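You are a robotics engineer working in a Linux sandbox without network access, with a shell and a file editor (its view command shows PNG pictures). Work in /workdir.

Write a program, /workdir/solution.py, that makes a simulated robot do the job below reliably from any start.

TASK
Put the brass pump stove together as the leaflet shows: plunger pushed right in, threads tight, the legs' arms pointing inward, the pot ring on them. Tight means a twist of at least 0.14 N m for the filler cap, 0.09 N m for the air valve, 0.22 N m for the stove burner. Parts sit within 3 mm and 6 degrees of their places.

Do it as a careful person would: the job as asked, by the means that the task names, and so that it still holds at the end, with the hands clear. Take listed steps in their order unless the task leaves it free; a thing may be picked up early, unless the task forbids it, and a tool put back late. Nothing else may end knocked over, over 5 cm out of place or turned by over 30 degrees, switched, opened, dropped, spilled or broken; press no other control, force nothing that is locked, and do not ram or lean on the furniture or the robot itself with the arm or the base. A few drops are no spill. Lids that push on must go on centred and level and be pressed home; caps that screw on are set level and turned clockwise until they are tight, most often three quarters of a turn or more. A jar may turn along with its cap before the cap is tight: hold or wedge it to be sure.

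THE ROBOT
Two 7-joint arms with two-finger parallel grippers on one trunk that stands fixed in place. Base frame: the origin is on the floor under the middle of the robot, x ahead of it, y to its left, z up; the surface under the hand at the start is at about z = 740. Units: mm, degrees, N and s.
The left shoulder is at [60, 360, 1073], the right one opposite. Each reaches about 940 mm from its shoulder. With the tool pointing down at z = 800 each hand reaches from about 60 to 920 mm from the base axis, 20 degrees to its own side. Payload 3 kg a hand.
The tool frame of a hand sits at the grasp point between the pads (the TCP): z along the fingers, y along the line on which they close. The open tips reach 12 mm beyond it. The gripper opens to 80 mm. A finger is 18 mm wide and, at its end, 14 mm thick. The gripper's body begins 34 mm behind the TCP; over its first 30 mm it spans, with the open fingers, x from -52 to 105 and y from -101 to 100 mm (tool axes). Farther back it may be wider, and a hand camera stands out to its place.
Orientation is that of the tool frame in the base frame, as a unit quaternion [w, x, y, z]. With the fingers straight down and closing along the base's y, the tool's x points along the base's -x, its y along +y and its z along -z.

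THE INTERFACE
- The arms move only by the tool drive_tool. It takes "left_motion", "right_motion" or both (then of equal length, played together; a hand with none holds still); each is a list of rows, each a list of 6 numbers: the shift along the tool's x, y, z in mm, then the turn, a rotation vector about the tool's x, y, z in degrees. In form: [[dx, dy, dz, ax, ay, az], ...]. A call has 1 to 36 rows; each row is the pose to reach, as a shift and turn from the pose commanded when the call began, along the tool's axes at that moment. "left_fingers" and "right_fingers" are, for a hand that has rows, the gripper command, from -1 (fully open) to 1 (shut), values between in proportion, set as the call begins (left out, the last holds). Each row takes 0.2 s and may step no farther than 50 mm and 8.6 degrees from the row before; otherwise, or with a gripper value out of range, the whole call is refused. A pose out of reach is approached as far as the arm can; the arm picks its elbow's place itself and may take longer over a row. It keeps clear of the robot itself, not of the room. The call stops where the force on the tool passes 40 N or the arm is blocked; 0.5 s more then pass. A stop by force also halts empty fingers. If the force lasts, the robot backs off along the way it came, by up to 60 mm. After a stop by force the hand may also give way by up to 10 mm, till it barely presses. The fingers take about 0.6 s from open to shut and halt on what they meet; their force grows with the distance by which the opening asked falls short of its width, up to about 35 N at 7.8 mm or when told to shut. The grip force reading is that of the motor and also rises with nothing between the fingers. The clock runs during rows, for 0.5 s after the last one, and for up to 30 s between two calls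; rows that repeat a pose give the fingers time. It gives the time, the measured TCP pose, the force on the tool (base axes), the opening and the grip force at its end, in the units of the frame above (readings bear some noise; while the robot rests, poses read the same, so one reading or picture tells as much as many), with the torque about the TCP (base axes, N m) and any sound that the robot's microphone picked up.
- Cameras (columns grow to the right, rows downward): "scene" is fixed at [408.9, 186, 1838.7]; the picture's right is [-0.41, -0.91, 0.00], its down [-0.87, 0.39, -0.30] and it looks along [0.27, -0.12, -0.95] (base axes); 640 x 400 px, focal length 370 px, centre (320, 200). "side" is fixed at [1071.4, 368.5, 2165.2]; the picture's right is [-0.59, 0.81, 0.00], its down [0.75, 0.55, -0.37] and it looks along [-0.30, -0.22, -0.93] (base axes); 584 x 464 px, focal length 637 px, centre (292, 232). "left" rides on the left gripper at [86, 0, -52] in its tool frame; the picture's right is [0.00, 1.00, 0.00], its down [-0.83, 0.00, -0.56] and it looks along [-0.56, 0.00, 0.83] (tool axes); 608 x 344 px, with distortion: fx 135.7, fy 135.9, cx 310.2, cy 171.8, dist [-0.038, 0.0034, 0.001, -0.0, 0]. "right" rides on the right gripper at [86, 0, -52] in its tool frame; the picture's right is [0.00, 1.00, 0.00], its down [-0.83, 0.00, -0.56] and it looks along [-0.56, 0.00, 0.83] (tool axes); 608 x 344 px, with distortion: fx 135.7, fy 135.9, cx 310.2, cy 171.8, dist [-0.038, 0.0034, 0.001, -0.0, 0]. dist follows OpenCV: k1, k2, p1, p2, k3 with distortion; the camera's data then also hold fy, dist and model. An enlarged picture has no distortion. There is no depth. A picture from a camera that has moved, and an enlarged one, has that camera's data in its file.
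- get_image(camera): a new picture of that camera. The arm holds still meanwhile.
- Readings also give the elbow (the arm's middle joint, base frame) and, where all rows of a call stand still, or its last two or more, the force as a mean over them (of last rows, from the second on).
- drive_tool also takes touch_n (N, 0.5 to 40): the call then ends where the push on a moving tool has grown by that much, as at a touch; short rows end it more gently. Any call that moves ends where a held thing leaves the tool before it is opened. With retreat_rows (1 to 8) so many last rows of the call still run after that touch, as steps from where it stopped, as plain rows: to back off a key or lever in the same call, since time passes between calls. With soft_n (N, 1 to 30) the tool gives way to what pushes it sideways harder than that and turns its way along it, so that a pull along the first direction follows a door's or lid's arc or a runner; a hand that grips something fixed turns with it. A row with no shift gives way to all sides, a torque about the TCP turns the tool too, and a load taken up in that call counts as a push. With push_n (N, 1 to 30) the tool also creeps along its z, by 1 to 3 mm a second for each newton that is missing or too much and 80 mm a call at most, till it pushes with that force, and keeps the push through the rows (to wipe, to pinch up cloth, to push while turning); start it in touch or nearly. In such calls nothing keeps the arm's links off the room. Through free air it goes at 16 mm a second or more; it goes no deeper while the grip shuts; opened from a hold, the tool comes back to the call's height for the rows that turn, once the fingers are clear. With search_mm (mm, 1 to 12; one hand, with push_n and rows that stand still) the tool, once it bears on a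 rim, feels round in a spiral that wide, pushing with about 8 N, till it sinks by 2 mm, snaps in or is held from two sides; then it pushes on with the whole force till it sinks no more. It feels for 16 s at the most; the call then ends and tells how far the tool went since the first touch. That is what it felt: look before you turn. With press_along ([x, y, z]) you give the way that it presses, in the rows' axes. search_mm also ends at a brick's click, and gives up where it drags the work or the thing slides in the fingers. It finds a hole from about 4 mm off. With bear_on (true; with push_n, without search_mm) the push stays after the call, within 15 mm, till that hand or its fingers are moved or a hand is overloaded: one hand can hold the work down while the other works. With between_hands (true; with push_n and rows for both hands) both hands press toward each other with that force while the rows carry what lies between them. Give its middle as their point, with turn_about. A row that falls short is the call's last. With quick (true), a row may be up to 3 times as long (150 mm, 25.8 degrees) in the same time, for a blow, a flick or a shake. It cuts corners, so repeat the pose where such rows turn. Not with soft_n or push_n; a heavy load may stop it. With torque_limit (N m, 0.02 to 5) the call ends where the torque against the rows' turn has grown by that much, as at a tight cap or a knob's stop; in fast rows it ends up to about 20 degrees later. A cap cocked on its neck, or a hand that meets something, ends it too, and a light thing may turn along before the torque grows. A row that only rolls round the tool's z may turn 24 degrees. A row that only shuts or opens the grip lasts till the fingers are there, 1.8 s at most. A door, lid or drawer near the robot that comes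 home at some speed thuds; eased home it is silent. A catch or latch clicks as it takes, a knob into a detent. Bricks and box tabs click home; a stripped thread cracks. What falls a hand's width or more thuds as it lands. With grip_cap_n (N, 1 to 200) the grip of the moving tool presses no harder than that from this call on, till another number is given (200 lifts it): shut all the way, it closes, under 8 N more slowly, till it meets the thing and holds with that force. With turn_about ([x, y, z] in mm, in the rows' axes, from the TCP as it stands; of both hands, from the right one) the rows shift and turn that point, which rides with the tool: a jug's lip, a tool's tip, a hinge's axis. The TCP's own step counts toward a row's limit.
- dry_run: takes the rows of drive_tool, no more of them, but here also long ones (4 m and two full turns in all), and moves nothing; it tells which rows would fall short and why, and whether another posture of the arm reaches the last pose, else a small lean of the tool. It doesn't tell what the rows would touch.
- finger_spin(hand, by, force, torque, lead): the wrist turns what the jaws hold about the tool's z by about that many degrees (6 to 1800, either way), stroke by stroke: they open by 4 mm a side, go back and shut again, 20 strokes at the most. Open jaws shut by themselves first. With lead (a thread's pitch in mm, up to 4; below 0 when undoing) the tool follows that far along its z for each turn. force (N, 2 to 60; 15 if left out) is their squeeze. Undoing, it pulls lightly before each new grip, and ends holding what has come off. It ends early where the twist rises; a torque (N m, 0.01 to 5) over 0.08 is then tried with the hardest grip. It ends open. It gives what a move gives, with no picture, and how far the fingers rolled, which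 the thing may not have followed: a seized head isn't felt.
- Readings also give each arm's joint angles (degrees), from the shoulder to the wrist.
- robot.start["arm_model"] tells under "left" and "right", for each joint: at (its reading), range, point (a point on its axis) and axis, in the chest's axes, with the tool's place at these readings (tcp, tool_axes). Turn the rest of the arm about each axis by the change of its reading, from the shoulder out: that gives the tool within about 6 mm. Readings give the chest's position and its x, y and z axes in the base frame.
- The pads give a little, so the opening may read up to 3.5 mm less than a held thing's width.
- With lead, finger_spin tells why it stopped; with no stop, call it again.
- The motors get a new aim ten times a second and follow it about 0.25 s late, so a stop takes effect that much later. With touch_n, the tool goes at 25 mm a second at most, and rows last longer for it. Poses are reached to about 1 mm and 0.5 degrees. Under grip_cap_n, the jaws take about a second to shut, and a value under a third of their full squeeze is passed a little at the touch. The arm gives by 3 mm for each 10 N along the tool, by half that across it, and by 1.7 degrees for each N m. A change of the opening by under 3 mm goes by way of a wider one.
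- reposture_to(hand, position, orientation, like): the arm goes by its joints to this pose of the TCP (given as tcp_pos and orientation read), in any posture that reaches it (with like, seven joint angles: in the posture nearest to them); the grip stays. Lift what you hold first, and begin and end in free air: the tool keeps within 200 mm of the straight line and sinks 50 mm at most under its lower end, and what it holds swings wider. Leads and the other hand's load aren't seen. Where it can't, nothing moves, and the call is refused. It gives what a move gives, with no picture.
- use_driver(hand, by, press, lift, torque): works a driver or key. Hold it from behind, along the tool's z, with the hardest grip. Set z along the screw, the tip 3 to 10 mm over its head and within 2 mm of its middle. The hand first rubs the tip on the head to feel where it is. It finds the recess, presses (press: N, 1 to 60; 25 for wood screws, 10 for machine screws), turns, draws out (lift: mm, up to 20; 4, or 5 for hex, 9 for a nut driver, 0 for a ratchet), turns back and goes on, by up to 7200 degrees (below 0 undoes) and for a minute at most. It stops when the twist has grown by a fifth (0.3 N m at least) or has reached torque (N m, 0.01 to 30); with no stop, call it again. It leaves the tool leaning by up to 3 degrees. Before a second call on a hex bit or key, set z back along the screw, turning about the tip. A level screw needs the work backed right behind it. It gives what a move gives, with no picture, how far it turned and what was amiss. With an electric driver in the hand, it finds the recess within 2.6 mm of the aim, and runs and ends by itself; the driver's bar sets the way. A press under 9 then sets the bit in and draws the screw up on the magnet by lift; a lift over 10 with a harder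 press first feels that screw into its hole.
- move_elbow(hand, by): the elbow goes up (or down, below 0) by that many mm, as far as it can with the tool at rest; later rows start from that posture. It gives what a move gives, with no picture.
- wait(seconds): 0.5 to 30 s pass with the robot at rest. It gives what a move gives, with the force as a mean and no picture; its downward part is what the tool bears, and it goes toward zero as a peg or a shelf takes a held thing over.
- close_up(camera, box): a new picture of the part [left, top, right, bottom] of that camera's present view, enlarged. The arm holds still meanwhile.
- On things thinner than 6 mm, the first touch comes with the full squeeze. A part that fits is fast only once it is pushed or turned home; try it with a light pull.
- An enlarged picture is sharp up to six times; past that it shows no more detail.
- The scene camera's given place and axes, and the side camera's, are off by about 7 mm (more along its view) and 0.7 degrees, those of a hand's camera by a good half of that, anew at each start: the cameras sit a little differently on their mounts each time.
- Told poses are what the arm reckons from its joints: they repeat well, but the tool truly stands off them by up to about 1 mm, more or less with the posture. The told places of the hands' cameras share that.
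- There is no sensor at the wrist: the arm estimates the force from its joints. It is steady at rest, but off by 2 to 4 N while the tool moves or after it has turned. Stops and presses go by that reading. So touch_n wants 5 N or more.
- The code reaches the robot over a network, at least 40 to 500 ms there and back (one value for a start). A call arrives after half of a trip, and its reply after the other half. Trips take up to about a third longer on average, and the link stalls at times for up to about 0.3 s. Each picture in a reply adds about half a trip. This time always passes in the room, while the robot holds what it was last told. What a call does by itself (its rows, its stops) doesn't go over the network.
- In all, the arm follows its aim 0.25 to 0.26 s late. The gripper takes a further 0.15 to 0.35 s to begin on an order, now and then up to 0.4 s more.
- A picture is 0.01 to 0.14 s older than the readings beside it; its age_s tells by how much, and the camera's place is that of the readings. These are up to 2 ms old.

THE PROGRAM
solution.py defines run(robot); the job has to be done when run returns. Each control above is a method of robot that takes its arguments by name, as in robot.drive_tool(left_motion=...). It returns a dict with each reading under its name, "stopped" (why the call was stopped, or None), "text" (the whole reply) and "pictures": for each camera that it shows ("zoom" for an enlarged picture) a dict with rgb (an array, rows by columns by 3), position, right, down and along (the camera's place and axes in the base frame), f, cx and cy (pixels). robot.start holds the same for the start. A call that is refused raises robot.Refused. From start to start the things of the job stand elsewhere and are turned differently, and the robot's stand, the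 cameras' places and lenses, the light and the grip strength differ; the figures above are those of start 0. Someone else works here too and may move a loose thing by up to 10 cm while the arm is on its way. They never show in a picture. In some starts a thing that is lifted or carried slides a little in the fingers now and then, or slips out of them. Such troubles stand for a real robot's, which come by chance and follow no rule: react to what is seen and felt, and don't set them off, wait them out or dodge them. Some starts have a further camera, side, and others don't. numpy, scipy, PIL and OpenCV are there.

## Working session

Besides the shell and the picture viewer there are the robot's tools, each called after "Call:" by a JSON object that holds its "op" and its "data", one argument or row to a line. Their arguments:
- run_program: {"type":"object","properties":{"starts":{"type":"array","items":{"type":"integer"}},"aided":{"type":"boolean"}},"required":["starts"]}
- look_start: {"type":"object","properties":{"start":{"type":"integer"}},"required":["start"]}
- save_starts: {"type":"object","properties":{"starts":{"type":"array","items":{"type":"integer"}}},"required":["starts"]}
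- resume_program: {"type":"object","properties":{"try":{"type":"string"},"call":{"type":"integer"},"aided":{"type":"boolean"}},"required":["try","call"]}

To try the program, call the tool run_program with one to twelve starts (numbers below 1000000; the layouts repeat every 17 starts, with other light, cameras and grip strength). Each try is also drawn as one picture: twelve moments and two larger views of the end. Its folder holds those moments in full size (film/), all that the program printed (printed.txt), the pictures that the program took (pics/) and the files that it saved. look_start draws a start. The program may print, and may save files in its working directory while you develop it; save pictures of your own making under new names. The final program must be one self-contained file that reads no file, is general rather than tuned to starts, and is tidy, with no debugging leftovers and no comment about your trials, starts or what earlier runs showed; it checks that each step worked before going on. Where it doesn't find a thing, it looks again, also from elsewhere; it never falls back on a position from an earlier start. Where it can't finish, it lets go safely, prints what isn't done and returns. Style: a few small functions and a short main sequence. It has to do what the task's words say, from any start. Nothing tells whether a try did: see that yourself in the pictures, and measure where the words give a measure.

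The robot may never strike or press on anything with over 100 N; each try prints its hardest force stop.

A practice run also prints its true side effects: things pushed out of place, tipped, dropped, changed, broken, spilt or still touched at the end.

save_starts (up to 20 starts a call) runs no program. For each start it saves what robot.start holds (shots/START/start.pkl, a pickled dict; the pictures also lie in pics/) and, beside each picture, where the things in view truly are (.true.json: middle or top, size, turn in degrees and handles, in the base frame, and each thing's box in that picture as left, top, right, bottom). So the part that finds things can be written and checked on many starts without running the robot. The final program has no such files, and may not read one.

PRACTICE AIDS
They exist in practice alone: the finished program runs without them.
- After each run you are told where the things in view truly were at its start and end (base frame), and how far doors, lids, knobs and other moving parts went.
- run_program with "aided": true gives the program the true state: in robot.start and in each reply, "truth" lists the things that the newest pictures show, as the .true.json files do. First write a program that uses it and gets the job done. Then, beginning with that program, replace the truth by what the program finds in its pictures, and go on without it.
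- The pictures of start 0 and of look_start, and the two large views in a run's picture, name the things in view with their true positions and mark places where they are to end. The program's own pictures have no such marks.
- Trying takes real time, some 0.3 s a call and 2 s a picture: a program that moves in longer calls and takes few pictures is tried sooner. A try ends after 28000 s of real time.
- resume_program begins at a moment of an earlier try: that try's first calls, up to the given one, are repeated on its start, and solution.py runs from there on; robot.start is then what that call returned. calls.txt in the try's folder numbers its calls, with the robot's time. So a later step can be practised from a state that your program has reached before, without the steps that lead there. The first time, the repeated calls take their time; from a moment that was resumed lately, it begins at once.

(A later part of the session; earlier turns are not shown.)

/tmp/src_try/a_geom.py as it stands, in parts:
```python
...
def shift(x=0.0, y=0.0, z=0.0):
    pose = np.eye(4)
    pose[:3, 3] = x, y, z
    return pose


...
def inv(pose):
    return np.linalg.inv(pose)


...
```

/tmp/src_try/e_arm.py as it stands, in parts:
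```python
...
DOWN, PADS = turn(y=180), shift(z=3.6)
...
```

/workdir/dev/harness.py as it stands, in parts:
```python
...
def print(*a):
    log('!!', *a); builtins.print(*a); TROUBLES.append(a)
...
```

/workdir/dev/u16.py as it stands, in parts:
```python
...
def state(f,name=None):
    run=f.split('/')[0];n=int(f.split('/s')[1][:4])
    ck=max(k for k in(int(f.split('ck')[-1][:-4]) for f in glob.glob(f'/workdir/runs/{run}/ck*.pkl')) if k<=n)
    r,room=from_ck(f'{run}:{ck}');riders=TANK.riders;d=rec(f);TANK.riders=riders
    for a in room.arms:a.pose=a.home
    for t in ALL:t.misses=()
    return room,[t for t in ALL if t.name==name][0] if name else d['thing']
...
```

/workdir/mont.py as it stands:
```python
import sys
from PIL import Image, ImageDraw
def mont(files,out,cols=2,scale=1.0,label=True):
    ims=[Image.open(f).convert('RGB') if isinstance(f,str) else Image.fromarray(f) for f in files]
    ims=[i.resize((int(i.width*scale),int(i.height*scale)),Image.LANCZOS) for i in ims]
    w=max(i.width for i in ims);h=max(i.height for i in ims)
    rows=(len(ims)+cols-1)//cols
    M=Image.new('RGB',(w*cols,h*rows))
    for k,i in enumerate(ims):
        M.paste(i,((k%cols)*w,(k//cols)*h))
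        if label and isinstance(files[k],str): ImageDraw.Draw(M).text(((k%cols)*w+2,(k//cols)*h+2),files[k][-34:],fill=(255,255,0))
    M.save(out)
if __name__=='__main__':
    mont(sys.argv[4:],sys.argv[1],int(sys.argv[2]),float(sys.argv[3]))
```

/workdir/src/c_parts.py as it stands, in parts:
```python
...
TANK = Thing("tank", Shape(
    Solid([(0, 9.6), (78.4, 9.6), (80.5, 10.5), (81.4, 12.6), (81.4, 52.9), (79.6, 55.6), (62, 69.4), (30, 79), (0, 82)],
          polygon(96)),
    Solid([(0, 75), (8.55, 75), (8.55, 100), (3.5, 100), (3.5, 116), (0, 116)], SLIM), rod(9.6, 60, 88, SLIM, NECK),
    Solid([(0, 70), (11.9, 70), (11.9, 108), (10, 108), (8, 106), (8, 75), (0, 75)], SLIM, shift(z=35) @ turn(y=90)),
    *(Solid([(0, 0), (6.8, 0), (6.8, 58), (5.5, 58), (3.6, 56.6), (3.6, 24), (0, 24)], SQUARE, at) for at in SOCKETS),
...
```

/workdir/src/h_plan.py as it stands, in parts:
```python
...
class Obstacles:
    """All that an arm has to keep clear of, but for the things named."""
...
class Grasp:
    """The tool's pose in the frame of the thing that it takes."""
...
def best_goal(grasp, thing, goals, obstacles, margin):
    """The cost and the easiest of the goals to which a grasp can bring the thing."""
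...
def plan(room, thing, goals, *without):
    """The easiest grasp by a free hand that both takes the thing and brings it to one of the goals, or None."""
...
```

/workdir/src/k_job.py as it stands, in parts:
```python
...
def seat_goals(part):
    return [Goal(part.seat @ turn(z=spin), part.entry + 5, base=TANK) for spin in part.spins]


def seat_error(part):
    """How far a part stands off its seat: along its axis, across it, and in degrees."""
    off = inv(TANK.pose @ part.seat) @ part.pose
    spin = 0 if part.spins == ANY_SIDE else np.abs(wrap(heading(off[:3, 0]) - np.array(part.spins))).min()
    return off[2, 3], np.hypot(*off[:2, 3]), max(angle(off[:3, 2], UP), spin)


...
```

```bash
cd /workdir; ls; ls runs 2>/dev/null | tail -15; cat dev/harness.py; cat dev/lg.py; cat dev/t6.py
```

```text
dev
lay.py
mont.py
pics
runs
shots
solution.py
src
src_035
src_039
src_040
src_lift
start0
v
042_start78
042_start83
042_start84
043_start85
043_start87
043_start88
043_start89
043_start92
043_start93
043_start94
043_start96
043_start97
043_start98
043_start99
gt.pkl


# ======== dev harness
import pickle, time, sys, traceback, builtins
np.set_printoptions(suppress=True, linewidth=200, precision=1)
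cv2.setNumThreads(1)
ALL = (*BOARDS, TANK, *PARTS)
TN = dict(zip(ALL, ['burner board', 'grate board', 'brass stove tank', 'filler cap', 'air valve', 'pump plunger', 'spirit dish', 'stove burner', 'flame ring', 'flame spreader'] + 3 * ['stove leg'] + ['pot ring']))
G = globals(); TROUBLES = []; DROP0 = list(DROP)
class Proxy:
    def __init__(s, robot, n):
        s.r, s.start, s.Refused, s.n, s.truth, s.last = robot, robot.start, robot.Refused, n, [], robot.start
    def __getattr__(s, name):
        def call(**k):
            s.n += 1
            if s.last.get('time_s', 0) - s.start.get('time_s', 0) > LIMIT or len(TROUBLES) > MAXT: raise SystemExit
            r = getattr(s.r, name)(**k)
            if name == 'close_up': s.truth = r.get('truth') or []
            else:
                s.last = r
                builtins.print(s.n, name, *[np.round(r[h + x]).astype(int) for h in ('left', 'right') for x in ('_tcp_pos', '_joint angles', '_elbow')], file=open('trace.txt', 'a'))
                if r.get('stopped'): log('   stop', r['stopped'][:75])
                if 'search_mm' in k: log('   search', [l[:90] for l in r['text'].split('\n') if 'first touch' in l])
                for l in r['text'].split('\n'):
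                    if any(w in l for w in ('sound', 'thud', 'click', 'crack', 'heard')): log('   SOUND', l[:100])
            return r
        return call
def log(*a):
    with open('log.txt', 'a') as f: builtins.print('#%d %ds' % (P.n, P.last.get('time_s', 0)), *a, file=f)
def print(*a):
    log('!!', *a); builtins.print(*a); TROUBLES.append(a)
def err(th):
    ts = [t for t in P.truth if t['name'] == TN[th]]
    if not ts or th.pose is None: return ''
    c = apply(th.pose, (th.shape.low + th.shape.high) / 2)
    t = min(ts, key=lambda t: distance(c, t['centre']))
    yaw = ' yaw%.1f' % ((heading(th.pose[:3, 0]) - t['yaw'] + th.period / 2) % th.period - th.period / 2) if th.period and th not in BOARDS else ''
    return 'ERR%s tilt %.0f/%d%s' % (c - t['centre'], angle(th.pose[:3, 2], UP), t['tilt'], yaw)
def overlay(shot, th, pose):
    im = (255 * (shot.rgb / 255) ** .7).astype('u1')
    pts, px, n, d, w = shot.trace(th.shape, pose, screens_near(th, pose))
    if len(px):
        _, m = shot.nearest_edges(px, n, d, max(.9, .4 * shot.scale(apply(pose, th.shape.middle))))
        for (x, y), q in zip(px.round().astype(int), m): im[y, x] = (0, 255, 0) if q > .4 else (255, 0, 255)
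    return im[..., ::-1]
def keep(tag, th, shots, before, **more):
    cv2.imwrite('v%04d.jpg' % P.n, np.vstack([overlay(s, th, th.pose) for s in shots]), [1, 90])
    pickle.dump(dict(tag=tag, name=th.name, before=before, after=th.pose, poses=[t.pose for t in ALL], truth=P.truth, **more,
                     shots=[(cv2.imencode('.png', s.rgb)[1], s.focal, s.centre, s.pose, [(sh is PALM, p) for sh, p in s.screens]) for s in shots]), open('s%04d.pkl' % P.n, 'wb'))
def hook(name, owner=None):
    def deco(g):
        f = getattr(owner, name) if owner else G[name]
        h = lambda *a, **k: g(f, *a, **k)
        setattr(owner, name, h) if owner else G.__setitem__(name, h)
    return deco
FITS, SHOTS = [], []
@hook('refine')
def _(f, *a, **k):
    r = f(*a, **k); FITS.append(r.share); return r
@hook('shoot', Arm)
def _(f, *a, **k):
    r = f(*a, **k); SHOTS[:] = SHOTS[-1:] + [r]; return r
@hook('track')
def _(f, th, shot, *a):
    before, who = th.pose, sys._getframe(2).f_code.co_name; FITS.clear()
    try: return f(th, shot, *a)
    finally:
        log('  ', who, th.name, 'sh', '/'.join('%.2f' % x for x in FITS), 'd', th.middle - apply(before, th.shape.middle), as_row(th.pose @ inv(before))[3:], err(th)); keep(who, th, [shot], before, args=a)
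@hook('inspect')
def _(f, room, th):
    before = th.pose; FITS.clear(); r = f(room, th)
    log('  inspect', th.name, r, 'sh', '/'.join('%.2f' % x for x in sorted(FITS)[::-1][:3]), th.middle, 'tilt%.0f yaw%.0f' % (angle(th.pose[:3, 2], UP), heading(th.pose[:3, 0])), 'd%.0f' % distance(th.middle, apply(before, th.shape.middle)), err(th)); keep('inspect', th, SHOTS, before); return r
@hook('take')
def _(f, room, th, g):
    log(' take', th.name, g.arm.side, lean_and_yaw(th.pose @ g.at), 'at', g.at[:3, 3], 'open%.0f cost%.1f' % (g.opening, g.cost)); f(room, th, g); log('   width', g.arm.width)
@hook('route')
def _(f, room, a, goal, step):
    R = f(room, a, goal, step); th = a.load
    if th and th.name in DROP:
        DROP.remove(th.name); k = np.random.default_rng().integers(0, max(1, min(len(R) - 3, 26)))
        a.follow(R[:k]); a.load = None; a.follow(R[k:k + 4], **{a.side + '_fingers': 1 - (a.width + 8) / 40})
        log('   DROP', th.name, k, len(R), a.pose[:3, 3]); a.set_fingers(0); a.load = th; a.glide(a.pose)
    return R
@hook('lower')
def _(f, arm, *a, **k):
    r = f(arm, *a, **k); log('   lower short %.1f' % r, lean_and_yaw(arm.pose), 'F', P.last[arm.side + '_ft_force']); return r
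@hook('check_seat')
def _(f, room, th):
    r = f(room, th); log('   seat', np.array(r)); return r
@hook('stroke')
def _(f, arm, th, *a):
    r = f(arm, th, *a)
    log('   %s%.0f' % ('T' if r[1] else 't', 100 * (G['TW'] - arm.twist)))
    return r
@hook('roll', Arm)
def _(f, arm, *a, **k):
    r = f(arm, *a, **k); G['TW'] = arm.twist; return r
@hook('persist')
def _(f, room, step, th):
    if th in TANK.riders: return True
    if step is not restore_board: log('STEP', step.__name__, th.name, 'cpu%d real%d' % (time.process_time(), time.time() - T0)); save(room)
    if STOP == th.name and step is fit_part: raise SystemExit
    return f(room, step, th) or bool(log('GAVE UP', th.name)) or DROP0 != ['']
def save(room):
    idx = lambda t: ALL.index(t) if t else None
    pickle.dump(dict(things=[(t.pose, [idx(r) for r in t.riders], t.in_doubt) for t in ALL], room={k: v for k, v in room.__dict__.items() if k != 'arms'},
                     arms=[dict({k: v for k, v in a.__dict__.items() if k not in ('robot', 'other')}, load=idx(a.load)) for a in room.arms]), open('ck%d.pkl' % P.n, 'wb'))
def restore(path):
    d = pickle.load(open(path, 'rb')); room = Room.__new__(Room); room.__dict__ = d['room']; room.arms = [Arm.__new__(Arm), Arm.__new__(Arm)]
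    for t, (p, r, q) in zip(ALL, d['things']): t.pose, t.riders, t.in_doubt = p, tuple(ALL[i] for i in r), q
    for a, o, s in zip(room.arms, room.arms[::-1], d['arms']):
        a.__dict__ = dict(s, robot=P, other=o, load=None if s['load'] is None else ALL[s['load']])
    for t in TANK.riders:
        if t.thread: t.thread.felt_tight = True
    for a in room.arms: a.note(P.start); a.home = upright(570, 350 * a.sign, 1120)
    return room
def restore_at(run, n):
    import glob, re
    last = lambda t: max((k, f) for f in glob.glob('/workdir/runs/%s/%s[0-9]*.pkl' % (run, t)) if (k := int(re.findall(r'\d+', f)[-1])) <= n)
    (k, f), (j, g) = last('ck'), last('s'); room = restore(f)
    if j > k:
        for t, p in zip(ALL, pickle.load(open(g, 'rb'))['poses']): t.pose = p
    return room
@hook('run')
def _(f, robot):
    global P, T0
    T0 = time.time(); P = Proxy(robot, RESUME[1] if RESUME else 0)
    try:
        if RESUME:
            room = restore_at(*RESUME); G['survey'] = lambda r: (room, []); G['find_all'] = lambda *a: None
        G['experiment'](room if RESUME else None) if 'experiment' in G else f(P)
    except SystemExit: pass
    except Exception: print("CRASH", repr(sys.exc_info()[1]), [(x.name, x.lineno) for x in traceback.extract_tb(sys.exc_info()[2]) if x.name not in ("_", "<lambda>")][-5:])
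    log('END cpu%d real%d' % (time.process_time(), time.time() - T0))
@hook('nudge')
def _(f, room, th):
    log(' nudge', th.name, th.middle); r = f(room, th); log(' nudged', r); return r
@hook('put_away')
def _(f, room, arm):
    log(' put_away', arm.load.name); return f(room, arm)
# lg.py RUN [from [to]] : compact log; unremarkable sights are left out unless -a
import sys,re,glob
A=[a for a in sys.argv[1:] if a[0]!='-'];lo=int(A[1]) if len(A)>1 else 0;hi=int(A[2]) if len(A)>2 else 1e9
for f in sorted(glob.glob(f'/workdir/runs/{A[0]}/log.txt')):
  print('==',f[14:-8]);out=''
  for l in open(f):
    m=re.match(r'#(\d+) (\d+)s (.*)',l)
    if not m:out+='\n'+l.rstrip();continue
    n,t,r=int(m[1]),m[2],re.sub(r'\s+',' ',m[3]).replace('[ ','[').replace(' ]',']').strip()
    if not lo<=n<=hi:continue
    r=re.sub(r'-?0\.(?=[ \]])','0',r)
    for w in('filler ','air ','pump ','spirit ','flame '):r=r.replace(w,'')
    r=re.sub(r'stop stopped in row (\d+) \(\w+ hand\): the force on the tool changed.*',r'touch\1',r)
    if '-a' not in sys.argv:
        e=re.search(r'ERR\[(.*?)\] tilt (\d+)/(\d+)',r);sh=re.search(r'sh ([\d./]+)',r);d=re.search(r' d \[(.*?)\] \[(.*?)\]',r)
        big=lambda s:max(abs(float(x)) for x in s.split())
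        if sh and 'False' not in r and max(map(float,sh[1].split('/')))>(.42 if 'inspect' in r else .36) and not(e and(big(e[1])>2.6 or abs(int(e[2])-int(e[3]))>2)) and not(d and(big(d[1])>2.2 or big(d[2])>3)):continue
        if r.startswith(('width','touch','!! Not done')) or re.match(r't-?\d',r) or 'slipped' in r or 'check_seat valve' in r and 'tilt 0/0' in r:continue
        if r.startswith('seat'):r='seat'+r[5:]
        r=re.sub(r'togo (\S+) twist (\S+) \[(.*)\]',lambda m:m[2]+'@'+m[3].split(' ')[-1][:-2],r)
        r=re.sub(r' F \[.*','',r);r=re.sub(r' at \[.*?\]','',r);r=re.sub(r'(lower short \S+) .*',r'\1',r).replace('lower short ','low')
        r=re.sub(r'take (.*?) (l|r)\w+ \[(\S+) (\S+) (\S+)\] open(\d+) cost.*',lambda m:'take %s %s^%.0f'%(m[1],m[2].upper(),(float(m[3])**2+float(m[4])**2)**.5),r)
    if r.startswith(('STEP','END')):out+=f'\n#{n} {t}s '+re.sub(r'STEP (fit_part )?','',r if 'END' in r else r.split(' cpu')[0]).upper()
    elif len(r)>45 or '-a' in sys.argv or r[:2]=='!!':out+=f'\n  #{n} '+r
    else:out+='; '+r
  print(out.strip('\n'))
# offline: whole job with a perfect kinematic robot and no vision
from off import *
import off
def fake_drive(s,rows,**o):
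    rows=np.array(rows,float);d=np.diff(np.r_[np.zeros((1,6)),rows],axis=0)
    assert len(rows)<=36 and np.linalg.norm(d[:,:3],axis=1).max()<=50,rows
    R=Rotation.from_rotvec(np.r_[np.zeros((1,3)),rows[:,3:]],degrees=True);m=np.degrees((R[:-1].inv()*R[1:]).magnitude()).max()
    assert m<=(8.6 if np.abs(rows[:,3:5]).max()>0 else 24),m
    CL[0]+=.2*len(rows)+.8;s.note_pose(s.pose@as_pose(rows[-1]+[0,0,0,0,0,0]))
    if sys._getframe(2).f_code.co_name=='lower':s.note_pose(s.pose@s.hold@shift(*3*np.array(sys._getframe(2).f_locals["goal"].axis))@inv(s.hold))
    return False
def fake_fingers(s,opening,force=200):
    L=sys._getframe(1).f_locals;CL[0]+=1.5
    s.width=min(opening,80) or ((L.get('grasp') or L['part'].grips[0]).width if 'path' not in L else 0)
def fake_roll(s,deg,lead=0,**o):
    r=real_roll(s,deg,lead,**o);return r
real_roll=Arm.roll;Arm.drive,Arm.set_fingers,Arm.roll=fake_drive,fake_fingers,fake_roll;Arm.shoot=lambda s,*a:type('S',(),dict(eye=(s.pose@MOUNT)[:3,3],pose=s.pose@MOUNT))
off.is_tight=lambda p,t:p.thread.to_go<-10;Arm.raise_elbow=lambda s:0
off.track=lambda *a,**k:None
def fake_inspect(room,thing):
    arm=min(room.arms,key=lambda arm:distance(arm.shoulder,thing.middle));arm.open_wide()
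    for pose in viewpoints(room,arm,thing):travel(room,arm,pose)
    thing.in_doubt=False;thing.move_to(settled(thing,thing.pose));return True
off.inspect=fake_inspect
def wrapf(name,show):
    f=getattr(off,name)
    def g(*a,**k):
        r=f(*a,**k);O.append(show(r,*a));return r
    setattr(off,name,g)
short=lambda t:t.name.split()[-1][:4] if t is not POT_RING else 'pot'
lean=lambda a:('^%d'%angle(a.pose[:3,2],-UP))*int(angle(a.pose[:3,2],-UP)>4)
wrapf('take',lambda r,room,t,g:'%s:%s%s%s'%(short(t),g.arm.side[0].upper(),lean(g.arm),'!'*int(g.opening<g.width+10)))
wrapf('carry',lambda r,room,a,goals:'>'+lean(a)+('(%d,%d,%d)'%(*r.pose[:2,3],heading(r.pose[:3,0])))*int(r.pose[2,3]<760 and a.load not in LEGS))
wrapf('drag_board',lambda r,room,p:'(%d,%d)'%tuple(p[:2,3]))
wrapf('nudge',lambda r,room,t:'nudge%s'%(t.middle[:2].round() if r else '-'))
O=[];CL=[0]
def once(room,step,*things):
    try:return step(room,*things) or True
    except Trouble as e:O.append("TROUBLE "+str(e))
off.persist=once
def from_ck(name):
    d=pickle.load(open('/workdir/runs/%s/ck%s.pkl'%tuple(name.split(':')),'rb'));room=Room.__new__(Room);room.__dict__=d['room'];r=FakeRobot(0);room.arms=[Arm(r,s) for s in('left','right')]
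    for t,(p,k,q) in zip(ALL,d['things']):t.pose,t.riders,t.in_doubt=p,tuple(ALL[i] for i in k),q
    for a,o,s in zip(room.arms,room.arms[::-1],d['arms']):a.other=o;a.pose,a.width,a.mount=s['pose'],s['width'],s['mount']
    return r,room
def setup(n):
    if ':' in str(n):return from_ck(n)
    n=int(n)
    r=FakeRobot(n);arms=[Arm(r,s) for s in('left','right')];arms[0].other,arms[1].other=arms[::-1]
    for a in arms:a.pose=a.home
    like={1:3,15:3,6:0,10:0,13:0}.get(n,n);P,R=pickle.load(open(f'/workdir/runs/020_start{like}/found.pkl','rb'));room=Room.__new__(Room);room.__dict__=dict(R,board_home=None,walls=R['walls']+[-12,12]);room.arms=arms
    for t in (*BOARDS,TANK,*PARTS):t.pose,t.riders=P.get(t.name),()
    T={}
    for f in glob.glob(f'/workdir/shots/{n}/pics/*.true.json'):
        j=json.load(open(f))
        for t in (j if isinstance(j,list) else j['things']):T[t['name']]=t
    for k,t in T.items():
        th=NAME.get(k)
        if th and (like!=n or t['tilt']==180 or th.pose is None or th is VALVE):
            th.pose=tpose(t)
            if t['tilt']==73:th.pose=shift(*t['centre'])@turn(z=100)@turn(x=73)@shift(z=-34)
            th.pose=settled(th,th.pose)
    for t,at in ON_BURNER_BOARD.items():t.pose=BURNER_BOARD.pose@at
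    for t in known():t.in_doubt=False
    return r,room
for n in sys.argv[1:] if __name__=='__main__' else []:
    O.clear();CL[0]=0;t0=time.time();r,room=setup(n)
    off.survey=lambda r:(room,[]);off.find_all=lambda room,s:[fake_inspect(room,t) for t in(TANK,POT_RING,RING,DISH,BURNER,SPREADER,CAP,VALVE) if ':' not in n];off.print=lambda *a:0
    try:run(r)
    except Trouble as e:O.append('FATAL '+str(e))
    print(n,'cpu%d sim%d'%(time.time()-t0,CL[0]),' '.join(O).replace(' >','>').replace('> ',' '),flush=True)
```

```bash
cd /workdir/dev; python lg.py 043_start94 | cut -c1-260 | tail -45; cat ../src/g_find.py
```

```text
== 043_start94
#87 165s PLACE_TANK TANK; take dish L^0; low0.0; take tank R^0; take tank L^0; take tank R^0; take tank R^0
#162 382s CAP; take cap L^0; low3.9; seat[4. 0.2 0.7]; T38; T29; T35; seat[-0.4 0.1 0.4]
#252 532s VALVE; take valve L^0; low3.7; seat[4. 0.6 0.5]; T59
  #320 check_seat valve sh 0.22/0.65 d [0 0 0.1] [0.2 -0.3 17.5]; seat[0.1 0.1 0.3]
#320 661s PLUNGER; take plunger R^0; low65.8
  #335 search ['the right tool went since the first touch: [1.7, 11.1, 1.9]']
  #339 sight tank sh 0.22/0.55 d [-0.2 11.3 0] [0 0 0.7]
  #340 check_seat plunger sh 0.10/0.26 d [0 0 0] [0 0 0]
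  #340 !! Trouble: the plunger is not where it was thought to be.; take plunger R^2; sight tank sh 0.05/0.05 d [0 0 0] [0 0 0]
  #359 !! Trouble: the tank is not where it was thought to be.
  #364 inspect tank False sh 0.05/0.04/0.04 [665. -4.2 798.] tilt0 yaw-78 d0
  #385 stop stopped in row 15 (right hand): the force on the tool passed its limit at 4
  #385 !! Trouble: the right arm was stopped on its way.; put_away plunger
  #385 !! Trouble: there is no free way for the right arm.
  #392 stop stopped in row 15 (right hand): the force on the tool passed its limit at 4
  #392 !! Trouble: the right arm was stopped on its way.
  #399 stop stopped in row 15 (right hand): the force on the tool passed its limit at 4
  #399 !! Trouble: the right arm was stopped on its way.; put_away plunger
  #399 !! Trouble: there is no free way for the right arm.
#400 866s END CPU178 REAL1245
# ---------------------------------------------------------------- finding things

TABLE, CELL = 740.0, 4
CELLS = grid(np.arange(480, 1240, CELL), np.arange(-900, 1000, CELL), [TABLE])[:, :, 0]


def known(*without):
    return [thing for thing in THINGS if thing.pose is not None and thing not in without]


def as_screens(things):
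    return [(thing.shape, thing.pose) for thing in things]


def screens_near(thing, pose):
    """The things that may hide some of a thing at that pose."""
    return as_screens(other for other in known(thing, *BOARDS) if distance(other.middle, apply(pose, thing.shape.middle))
                      < 2 * other.shape.radius + thing.shape.radius + 30)


def floor_under(points):
    """The height of the table or the board under each point."""
    heights = np.full(len(points), TABLE)
    for board in known(TANK, *PARTS):
        heights[BOARD.contains(apply(inv(board.pose), points) * [1, 1, 0] + UP)] = TABLE + 12
    return heights


def fallen(thing):
    """The pose of a thing, let straight down onto what lies under it."""
    return shift(z=(floor_under(thing.points) - thing.points[:, 2]).max()) @ thing.pose


class Room:
    """The arms, the table's top, told by its colour, the walls at its ends and the clutter at its back."""

    def __init__(self, arms, shots):
        self.arms, self.bare, self.board_home = arms, np.zeros(CELLS.shape[:2], bool), None
        for shot in shots:
            green, framed = cv2.blur(shot.tints(CELLS)[0], (3, 3)), shot.frames(shot.project(CELLS))
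            self.bare |= ndimage.binary_opening(framed & (green > np.percentile(green[framed], 90) - 0.12), iterations=2)
        self.top = ndimage.binary_fill_holes(ndimage.binary_closing(self.bare, np.ones((3, 3)), iterations=12))
        self.walls = np.percentile(CELLS[self.top][:, 1], [0.5, 99.5]) + [-12, 12]
        feet = thin(CELLS[self.top & ~np.roll(self.top, -1, 0) & (CELLS[..., 0] > 930)], 10)
        self.clutter = (feet[:, None] + np.outer(range(0, 280, 10), [0.33, 0, 1])).reshape(-1, 3)
        self.inward = ndimage.distance_transform_edt(self.top) * CELL

    def from_edge(self, points):
        """How far the points lie inside the table's free top."""
        return ndimage.map_coordinates(self.inward, ((points - CELLS[0, 0]) / CELL).T[:2], order=1)


def peaks(score, size):
    """The cells where a score is above zero and higher than all round, the highest first."""
    high = (score == ndimage.maximum_filter(score, size)) & (score > 0)
    return CELLS[high][np.argsort(-score[high])]


def mark(mask, pixels, radius):
    for pixel in pixels[np.abs(pixels).max(1) < 2000].astype(int).tolist():
        cv2.circle(mask, pixel, round(radius), 1, -1)


def unexplained(shot):
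    """A copy of the shot that lacks the thin edges along the outlines of the known things."""
    rest, explained = copy(shot), np.zeros(shot.size[::-1], np.uint8)
    for thing in known():
        mark(explained, shot.trace(thing.shape, thing.pose)[1], 3.5)
    rest.crests, rest.fields = shot.crests * (explained == 0)[..., None], {}
    return rest


def busy_spots(shots, room):
    """Places beside the known things where the shots agree on edges of all directions."""
    points, total, count = CELLS + 16 * UP, 0, 0
    for shot in shots:
        hidden = np.zeros(shot.size[::-1], np.uint8)
        for shape, pose in shot.screens + as_screens(known(*BOARDS)):
            skin = apply(pose, shape.skin)
            mark(hidden, shot.project(skin), 3.5 * shot.scale(skin.mean(0)))
        strength = np.linalg.norm(shot.crests, axis=2) * (hidden == 0)
        busy = (cv2.GaussianBlur(strength ** 4, (0, 0), shot.focal / 36) - np.linalg.norm(
            cv2.GaussianBlur(shot.crests * strength[..., None] ** 3, (0, 0), shot.focal / 36), axis=2))
        pixels = shot.project(points)
        seen = shot.frames(pixels, 12) * (1 - sample(hidden, pixels))
        total, count = total + seen * np.sqrt(sample(busy, pixels).clip(0)), count + seen
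    score = total / (count + 0.7) * room.top * (points[..., 0] < 1020)
    return [spot for spot in peaks(score - 0.08, 9) if room.from_edge([spot + [40, 0, 0]]) > 0]


def nearest_shots(shots, point, count):
    framing = [shot for shot in shots if shot.frames(shot.project(point), 20)]
    return sorted(framing, key=lambda shot: distance(shot.eye, point))[:count]


def outline_spots(thing, shots):
    """The two places on the whole table where the outline of a large, round thing fits best."""
    fits = []
    for x, y in product((640, 750, 860), range(-480, 481, 120)):
        tile = shift(x, y, TABLE + 12 * (thing is POT_RING))
        rough = sweep(thing.shape, tile, nearest_shots(shots, tile[:3, 3], 4), 65, 5).pose
        fits.append(refine(thing.shape, rough, nearest_shots(shots, rough[:3, 3], 4), FREE, (7, 4, 2)))
    return [fit.pose[:3, 3] for fit in sorted(fits, key=lambda fit: -fit.share * min(fit.length, 600))[:2]]


def resting_poses(thing, spot, tilt, spin=0):
    """The ways in which a thing may lie at a spot with that tilt."""
    span = 360 if tilt % 180 else thing.period
    lying = turn(x=tilt) @ turn(z=spin) @ shift(*-thing.shape.middle)
    lowest = apply(lying, thing.shape.skin)[:, 2].min()
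    yaws = np.linspace(0, span, int(span / thing.shape.stride) + 1, endpoint=False)
    floors = set(floor_under(spot + 25 * np.c_[SQUARE, np.zeros(4)])) | ({TABLE + 22} if thing is POT_RING else set())
    return [shift(*spot[:2], floor - lowest) @ turn(z=yaw) @ lying for yaw, floor in product(yaws, floors)]


def plausible(thing, pose, shots):
    """Whether a thing at that pose is above the table, not where another is, and of the right colour."""
    middle, points = apply(pose, thing.shape.middle), apply(pose, thing.shape.skin)
    taken = any(distance(middle[:2], other.middle[:2]) < 0.6 * min(thing.shape.radius, other.shape.radius)
                for other in known(thing, *TANK.riders) if other in SMALL_PARTS)
    sunk = sum(other.shape.holds(apply(inv(other.pose), points + 2 * UP)).mean() for other in known(thing, *thing.riders))
    if points[:, 2].min() < TABLE - 5 or thing in SMALL_PARTS and (taken or sunk > 0.2):
        return False
    _, yellow, light = np.median([shot.tints(points[None]) for shot in shots], axis=(0, 2, 3))
    return {"brass": yellow > 0.55, "steel": yellow < 0.9, "black": light < -0.55}.get(thing.colour, True)


def best_fits(thing, poses, shots, reach, step, count=3):
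    """Fits of the thing that start from the most promising shifts of the poses."""
    def around(pose, most):
        return nearest_shots(shots, apply(pose, thing.shape.middle), most)

    fits, rough = [], [sweep(thing.shape, pose, around(pose, 3), reach, step) for pose in poses]
    for start in sorted(rough, key=lambda fit: -fit.share)[:count]:
        near, screens = around(start.pose, 5), screens_near(thing, start.pose)
        fit = refine(thing.shape, start.pose, near, FREE, np.geomspace(1.5 * step, 0.45, 8), screens)
        if fit.length > 2 * thing.shape.radius and plausible(thing, fit.pose, near):
            fits.append(fit)
    return fits


def respun_fits(thing, fits, shots):
    """The fits, and the best of them spun about the thing's axis or turned end for end where that fits well."""
    if not (fits and thing.period and thing in PARTS):
        return fits
    shape, pose = thing.shape, max(fits, key=lambda fit: fit.merit).pose
    rough = [sweep(shape, pose @ about(shape.middle, end) @ turn(z=spin), shots, shape.radius / 2, 1.5, axes=pose[None, :3, 2])
             for end, spin in product((EYE, FLIP), np.arange(0, thing.period, shape.stride / 4))]
    return fits + best_fits(thing, [fit.pose for fit in sorted(rough, key=lambda fit: -fit.merit)[:6]], shots, 0, 1.5, 6)


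def tumbled_fits(thing, spot, shots, reach):
    """Fits of a thing that lies anyhow near a spot: one shot tells how it is turned, the others how high it is."""
    shape, views, poses, starts = thing.shape, nearest_shots(shots, spot, 4), [], []
    step = 2 + shape.radius / 30
    for tilt, spin in product(np.arange(1, 180, 0.8 * shape.stride), range(0, thing.period or 1, 180)):
        lying = turn(x=tilt) @ turn(z=spin) @ shift(*-shape.middle)
        place = shift(*spot[:2], max(spot[2], TABLE + 6 - apply(lying, shape.shell)[:, 2].min()))
        yaws = np.linspace(0, 360, int(450 * np.sin(np.radians(tilt)) / shape.stride) + 1, endpoint=False)
        poses += [place @ turn(z=yaw) @ lying for yaw in yaws]
    for view in views[:2]:
        rough = [sweep(shape, pose, [view], reach, step) for pose in poses]
        for fit in sorted(rough, key=lambda fit: -fit.promise)[:12 + len(poses) // 20]:
            ray = unit(view.eye - apply(fit.pose, [shape.middle]))
            starts.append(sweep(shape, fit.pose, views, 45 * (len(views) > 1), step, axes=ray).pose)
    return respun_fits(thing, best_fits(thing, starts, shots, 2 * step, step, 24), views)


def candidates(room, thing, shots, hints):
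    """Where wide shots seem to show the thing, the likeliest first. It may also lie high up, at one of the hints."""
    shots = [unexplained(shot) for shot in shots]
    busy, fits = busy_spots(shots, room), []
    if thing in (TANK, POT_RING, *BOARDS):
        spots, reach, step = outline_spots(thing, shots), 20, 4
    else:
        spots, reach, step = busy[:12], thing.shape.radius + 6, max(2.2, thing.shape.radius / 20)
    for tilt in thing.tilts + thing.leanings:
        if all(fit.share < 0.48 for fit in fits):
            fits += best_fits(thing, [p for spot in spots for p in resting_poses(thing, spot, tilt)], shots, reach, step)
    for spot in busy[:4] + hints if thing in PARTS else ():
        if all(fit.share < 0.48 for fit in fits):
            fits += tumbled_fits(thing, spot, shots, thing.shape.radius + 6)
    return sorted(fits, key=lambda fit: -fit.promise)


def settled(thing, pose):
    """The pose set level on what lies under it, if it is nearly so."""
    axis = pose[:3, 2] * np.sign(pose[2, 2])
    level = about(apply(pose, thing.shape.middle), turn(*unit(cross(axis, UP)) * angle(axis, UP))) @ pose
    points = apply(level, thing.shape.skin)
    drop = min(points[:, 2].min() - np.unique(floor_under(points)) if thing not in BOARDS else [level[2, 3] - TABLE], key=abs)
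    nearly = np.radians(angle(axis, UP)) < 0.02 + 1.6 / thing.shape.radius and abs(drop) < 3
    return shift(z=-drop) @ level if nearly else pose


def find_boards(room, shots):
    """The boards are the two broadest things on the table, and are told apart by which way round they fit better."""
    def fit_at(board, spot):
        fits = best_fits(board, resting_poses(board, spot, 0), shots, 32, 4)
        return max(fits, key=lambda fit: fit.share, default=Fit(None, 0, 0))

    spots = peaks(ndimage.gaussian_filter(ndimage.distance_transform_edt(room.top & ~room.bare), 5), 50)[:2]
    ways = [list(map(fit_at, BOARDS, order)) for order in (spots, spots[::-1])]
    for board, fit in zip(BOARDS, max(ways, key=lambda fits: sum(fit.share for fit in fits))):
        board.pose, board.in_doubt = (settled(board, fit.pose), False) if fit.share > 0.25 else (None, True)
```

```bash
cd /workdir/dev; python lg.py 043_start98 400 | cut -c1-420 | head -30; cat u16.py; cat off.py; ls ../runs/043_start98/*.pkl | tr '\n' ' ' | sed 's#../runs/043_start98/##g' | cut -c1-1500
```

```text
== 043_start98
; T36; seat[1.1 0.3 0.2]
#408 740s RING; take ring R^0; low0.9; seat[1.5 0.3 0.2]
#425 776s SPREADER; take spreader R^6; low0.2; take spreader R^0; low0.3; take spreader R^0; low-0.0; take spreader R^0; low0.4; take spreader R^0
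  #500 !! Trouble: no hand can get a good hold of the spreader.; low0.1; take spreader R^0; low-0.2; take spreader R^0; low-0.1; seat[0.2 0.9 0.8]
#550 1034s LEG 1; take leg 1 R^8; low0.7; seat[0.9 0.8 0.8]
#566 1067s LEG 2; take leg 2 R^8; low0.8; seat[1.7 1.6 0.7]
#582 1104s LEG 3; take leg 3 R^7; low-0.1; seat[0.7 1. 0.8]
#599 1144s POT RING; take pot ring L^0; low1.9; seat[1.6 1.5 0.3]
#624 1199s END CPU140 REAL1529
# offline planner from a record: u16.py RUN/sNNNN.pkl [step]
import sys;ARGS=sys.argv[1:]
from t6 import *
def state(f,name=None):
    run=f.split('/')[0];n=int(f.split('/s')[1][:4])
    ck=max(k for k in(int(f.split('ck')[-1][:-4]) for f in glob.glob(f'/workdir/runs/{run}/ck*.pkl')) if k<=n)
    r,room=from_ck(f'{run}:{ck}');riders=TANK.riders;d=rec(f);TANK.riders=riders
    for a in room.arms:a.pose=a.home
    for t in ALL:t.misses=()
    return room,[t for t in ALL if t.name==name][0] if name else d['thing']
if __name__=='__main__':
  for f in ARGS:
    room,th=state(f);O.clear();t0=time.time()
    once(room,fit_part,th)
    print(f,th.name,'cpu%d'%(time.time()-t0),' '.join(O).replace(' >','>').replace('> ',' ')[:250],flush=True)
# offline helpers on recorded surveys
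import sys,glob,pickle,time,json;sys.path.insert(0,'/workdir/dev');sys.path.insert(0,'/workdir')
from mont import mont
for f in sorted(glob.glob('/workdir/src/*.py')):exec(compile(open(f).read(),f,'exec'))
np.set_printoptions(suppress=True,linewidth=200,precision=2)
STARTS=(0,2,3,4,5,7,8,9,11,12,14,16)
class FakeRobot:
    def __init__(s,n):s.start=pickle.load(open(f'/workdir/shots/{n}/start.pkl','rb'))
def load(n,cache=True):
    L=pickle.load(open(f'/workdir/runs/020_start{n}/log.pkl','rb'));r=FakeRobot(n);A={s:Arm(r,s) for s in('left','right')};V=[];F={};truth={}
    for p in L:
        a=A[p['side']];a.pose,a.width=p['tool'],p['width']
        if p['tag']=='fing':F[a]=p;continue
        V.append((a,Shot(p,a.pose@MOUNT,a.screens())));V[-1][1].tag=p['tag']
        for t in p.get('truth') or []:truth[t['name'],tuple(t['centre'])]=t
    for f in glob.glob(f'/workdir/shots/{n}/pics/*.true.json'):
        j=json.load(open(f))
        for t in (j if isinstance(j,list) else j['things']):truth[t['name'],tuple(t['centre'])]=t
    fn=f'/workdir/runs/020_start{n}/mounts.pkl'
    if cache:
        M=pickle.load(open(fn,'rb'))
        for a,s in V:s.pose=s.pose@inv(MOUNT)@M[a.side]
    else:
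        calibrate(V,F);pickle.dump({s:a.mount for s,a in A.items()},open(fn,'wb'))
    return A,[s for _,s in V],list(truth.values())
def draw(shot,items,s=1,flip=True,gam=.7):
    im=cv2.resize((255*(shot.rgb/255)**gam).astype('u1'),None,fx=s,fy=s,interpolation=cv2.INTER_CUBIC)
    for k,(sh,T) in enumerate(items):
        pts,px,n,d,w=shot.trace(sh,T,items[:k]+items[k+1:])
        if len(px)==0:continue
        _,m=shot.nearest_edges(px,n,d,max(.9,.4*shot.scale(apply(T,sh.middle))))
        for u,q in zip(px,m):
            x,y=np.round((u+.5)*s-.5).astype(int);im[y,x]=(0,255,0) if q>.4 else (255,0,255)
    return im[::-1,::-1].copy() if flip else im
NAME={'brass stove tank':TANK,'pump plunger':PLUNGER,'spirit dish':DISH,'flame ring':RING,'flame spreader':SPREADER,'pot ring':POT_RING,'filler cap':CAP,'air valve':VALVE,'stove burner':BURNER,'burner board':BURNER_BOARD,'grate board':GRATE_BOARD,'stove leg':LEGS[0]}
def centre(th,P=None):return apply(th.pose if P is None else P,(th.shape.low+th.shape.high)/2)
def tpose(t):
    th=NAME[t['name']];R=turn(z=t['yaw']+90*(th in BOARDS))
    if th is PLUNGER:R=R@turn(x=-90)
    elif th in LEGS:R=R@turn(y=-2)
    elif t['tilt']==180:R=R@turn(x=180)
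    return shift(*t['centre'])@R@shift(*-centre(th,EYE))
ALL=(*BOARDS,TANK,*PARTS)
def rec(f):
    "a record of the harness: sets all poses; gives dict with thing and shots"
    d=pickle.load(open(f if f[0]=='/' else '/workdir/runs/'+f,'rb'))
    for t,p in zip(ALL,d['poses']):t.pose,t.riders=p,()
    d['thing']=[t for t in ALL if t.name==d['name']][0]
    d['shots']=[Shot(dict(rgb=cv2.imdecode(b,1),f=f,cx=c[0]+.5,cy=c[1]+.5),p,[(PALM if k else ONE_FINGER,q) for k,q in sc]) for b,f,c,p,sc in d['shots']]
    return d
def recs(pat,name=None,tag=None):
    for f in sorted(glob.glob(f'/workdir/runs/{pat}/s[0-9]*.pkl')):
        d=pickle.load(open(f,'rb'))
        if name in(None,d['name']) and tag in(None,d['tag']):yield dict(rec(f),file=f[14:])
def unpack(L):return [Shot(dict(rgb=cv2.imdecode(b,1),f=f,cx=c[0]+.5,cy=c[1]+.5),p,[(PALM if k else ONE_FINGER,q) for k,q in sc]) for b,f,c,p,sc in L]
TN={v:k for k,v in NAME.items()};TN.update({l:'stove leg' for l in LEGS})
def room_of(run):
    f=max(glob.glob(f'/workdir/runs/{run}/ck*.pkl'),key=lambda f:int(f.split('ck')[-1][:-4]));d=pickle.load(open(f,'rb'))
    room=Room.__new__(Room);room.__dict__=d['room'];room.arms=[Arm.__new__(Arm),Arm.__new__(Arm)]
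    for a,o,s in zip(room.arms,room.arms[::-1],d['arms']):a.__dict__=dict(s,robot=None,other=o,load=None);a.pose=a.home
    return room
def drop(key,wide=True):
    "key like 35/1"
    s,k=key.split('/');d=rec(f'039_start{s}/d{k}.pkl');th=d['thing']
    if wide:d['wide']=unpack(d['wide'])
    ts=[t for t in d['truth'] if t['name']==TN[th]];d['t']=max(ts,key=lambda t:t['tilt']) if ts else None
    d['room']=room_of(f'039_start{s}');d['key']=key
    for j in range(int(k)+1):
        if (g:=GT.get(f'{s}/{j}')) is not None:[t for t in ALL if t.name==g[0]][0].pose=g[1]
    return d
DROPS=sorted(f.split('start')[1].replace('d','')[:-4] for f in glob.glob('/workdir/runs/039_*/d?.pkl'))
import os
GT=pickle.load(open('/workdir/runs/gt.pkl','rb')) if os.path.exists('/workdir/runs/gt.pkl') else {}
def perr(th,P,Q):
    "largest distance of the shape at P from the shape at Q"
    return cKDTree(apply(Q,th.shape.skin)).query(apply(P,th.shape.skin))[0].max()
ck120.pkl ck223.pkl ck291.pkl ck311.pkl ck328.pkl ck408.pkl ck425.pkl ck550.pkl ck566.pkl ck582.pkl ck599.pkl ck89.pkl s0057.pkl s0061.pkl s0066.pkl s0071.pkl s0076.pkl s0080.pkl s0085.pkl s0089.pkl s0092.pkl s0097.pkl s0107.pkl s0110.pkl s0120.pkl s0124.pkl s0129.pkl s0130.pkl s0136.pkl s0137.pkl s0142.pkl s0145.pkl s0151.pkl s0157.pkl s0163.pkl s0168.pkl s0173.pkl s0179.pkl s0184.pkl s0189.pkl s0194.pkl s0199.pkl s0204.pkl s0209.pkl s0214.pkl s0222.pkl s0223.pkl s0227.pkl s0232.pkl s0233.pkl s0239.pkl s0240.pkl s0243.pkl s0246.pkl s0252.pkl s0258.pkl s0264.pkl s0270.pkl s0276.pkl s0282.pkl s0290.pkl s0291.pkl s0295.pkl s0300.pkl s0302.pkl s0310.pkl s0311.pkl s0315.pkl s0320.pkl s0321.pkl s0327.pkl s0328.pkl s0331.pkl s0336.pkl s0337.pkl s0343.pkl s0344.pkl s0347.pkl s0350.pkl s0356.pkl s0362.pkl s0368.pkl s0374.pkl s0380.pkl s0385.pkl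 s0390.pkl s0395.pkl s0400.pkl s0407.pkl s0408.pkl s0412.pkl s0417.pkl s0418.pkl s0424.pkl s0425.pkl s0428.pkl s0433.pkl s0443.pkl s0446.pkl s0451.pkl s0460.pkl s0463.pkl s0468.pkl s0477.pkl s0480.pkl s0485.pkl s0494.pkl s0497.pkl s0505.pkl s0508.pkl s0517.pkl s0520.pkl s0525.pkl s0534.pkl s0537.pkl s0542.pkl s0543.pkl s0549.pkl s0550.pkl s0553.pkl s0558.pkl s0559.pkl s0565.pkl s0566.pkl s0569.pkl s0574.pkl s0575.pkl s0581.pkl s0582.pkl s0585.pkl s0591.pkl s0592.pkl s0598.pkl s0599.pkl s0605.pkl s0610.pkl s0611.pkl s0617.pkl s0618.pkl 
```

```bash
cd /workdir/dev; export OMP_NUM_THREADS=1; python lg.py 043_start98 425 470 -a | cut -c1-200; cat > u21.py <<'EOF'
import sys;sys.argv=sys.argv[:1]
from u16 import *
room,th=state('043_start98/s0425.pkl','flame spreader')
goals=seat_goals(th)
g=plan(room,th,goals);print(g and (g.arm.side,g.at[:3,3],g.cost,g.opening))
print([np.round(seat_error(p),1) for p in TANK.riders])
arm=room.arms[1]
for back in (0,.5,1,1.5):
  for margin in (0,3):
    at=shift(z=13.4+back)@DOWN@inv(PADS)
    for w in (32,31,30):
        print(back,margin,w,best_goal(Grasp(arm,at,w,0),th,goals,Obstacles(room,arm,th,alone=True),margin)[0])
EOF
python u21.py
```

```text
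== 043_start98
  #425 check_seat ring sh 0.81/0.81 d [-0.1 0.2 0.6] [0.2 0.1 0.2]
  #425 seat [1.5 0.3 0.2]
#425 776s SPREADER
  #425 take spreader right [5.8 -1.5 75.2] at [-0.1 -0.4 17.] open48 cost1.1
  #428 sight spreader sh 0.67/0.67 d [1. 1. 0] [0 0 -0.1]
  #430 width 31.0
  #433 sight_load spreader sh 0.61/0.61 d [-0.3 0 0.5] [1.5 -0.5 0]
  #435 lower short 0.2 [4.4 -1. 74.8] F [-0.6, 0.2, 4.7]
  #443 inspect spreader True sh 0.88/0.81/0.81 [720.1 -469.8 748.5] tilt0 yaw-0 d1
  #443 take spreader right [0 0 -15.2] at [0 0 17.] open48 cost0.2
  #446 sight spreader sh 0.55/0.55 d [1.4 -0.8 0] [0 0 -0.1]
  #448 width 31.0
  #451 sight_load spreader sh 0.74/0.74 d [-0.4 -1. 0.3] [-0.2 -0.7 0]
  #453 lower short 0.3 [0.1 0.1 -15.4] F [0.9, 1.1, 4.0]
  #460 inspect spreader True sh 0.87/0.78/0.77 [719.2 -467.1 748.5] tilt0 yaw1 d2
  #460 take spreader right [0 0 0.5] at [0 0 17.] open48 cost0.2
  #463 sight spreader sh 0.55/0.55 d [1.6 -0.3 0] [0 0 -0.3]
  #465 width 30.8
  #468 sight_load spreader sh 0.72/0.71 d [-0.1 -0.6 0.2] [0 -1. 0]
  #470 lower short -0.0 [0 1. 0.2] F [0.7, -1.2, 4.3]
('right', array([-1.77, -1.77, 21.1 ]), np.float64(7.485135035445007), 48.0)
[array([1.1, 0.1, 0.4]), array([0.6, 0. , 0.4]), array([-0.2,  0.6,  0.4]), array([0.6, 0.9, 0.3]), array([1.1, 0.3, 0.2]), array([1.5, 0.3, 0.2])]
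0 0 32 0.002262750952418073
0 0 31 0.002262750952418073
0 0 30 0.002262750952418073
0 3 32 0.002262750952418073
0 3 31 0.002262750952418073
0 3 30 inf
0.5 0 32 0.0022627509524730314
0.5 0 31 0.0022627509524730314
0.5 0 30 0.0022627509524730314
0.5 3 32 0.0022627509524730314
0.5 3 31 0.0022627509524730314
0.5 3 30 inf
1 0 32 0.002262750952517534
1 0 31 0.002262750952517534
1 0 30 0.002262750952517534
1 3 32 0.002262750952517534
1 3 31 0.002262750952517534
1 3 30 inf
1.5 0 32 0.0022627509525617972
1.5 0 31 0.0022627509525617972
1.5 0 30 0.0022627509525617972
1.5 3 32 0.0022627509525617972
1.5 3 31 0.0022627509525617972
1.5 3 30 inf
```

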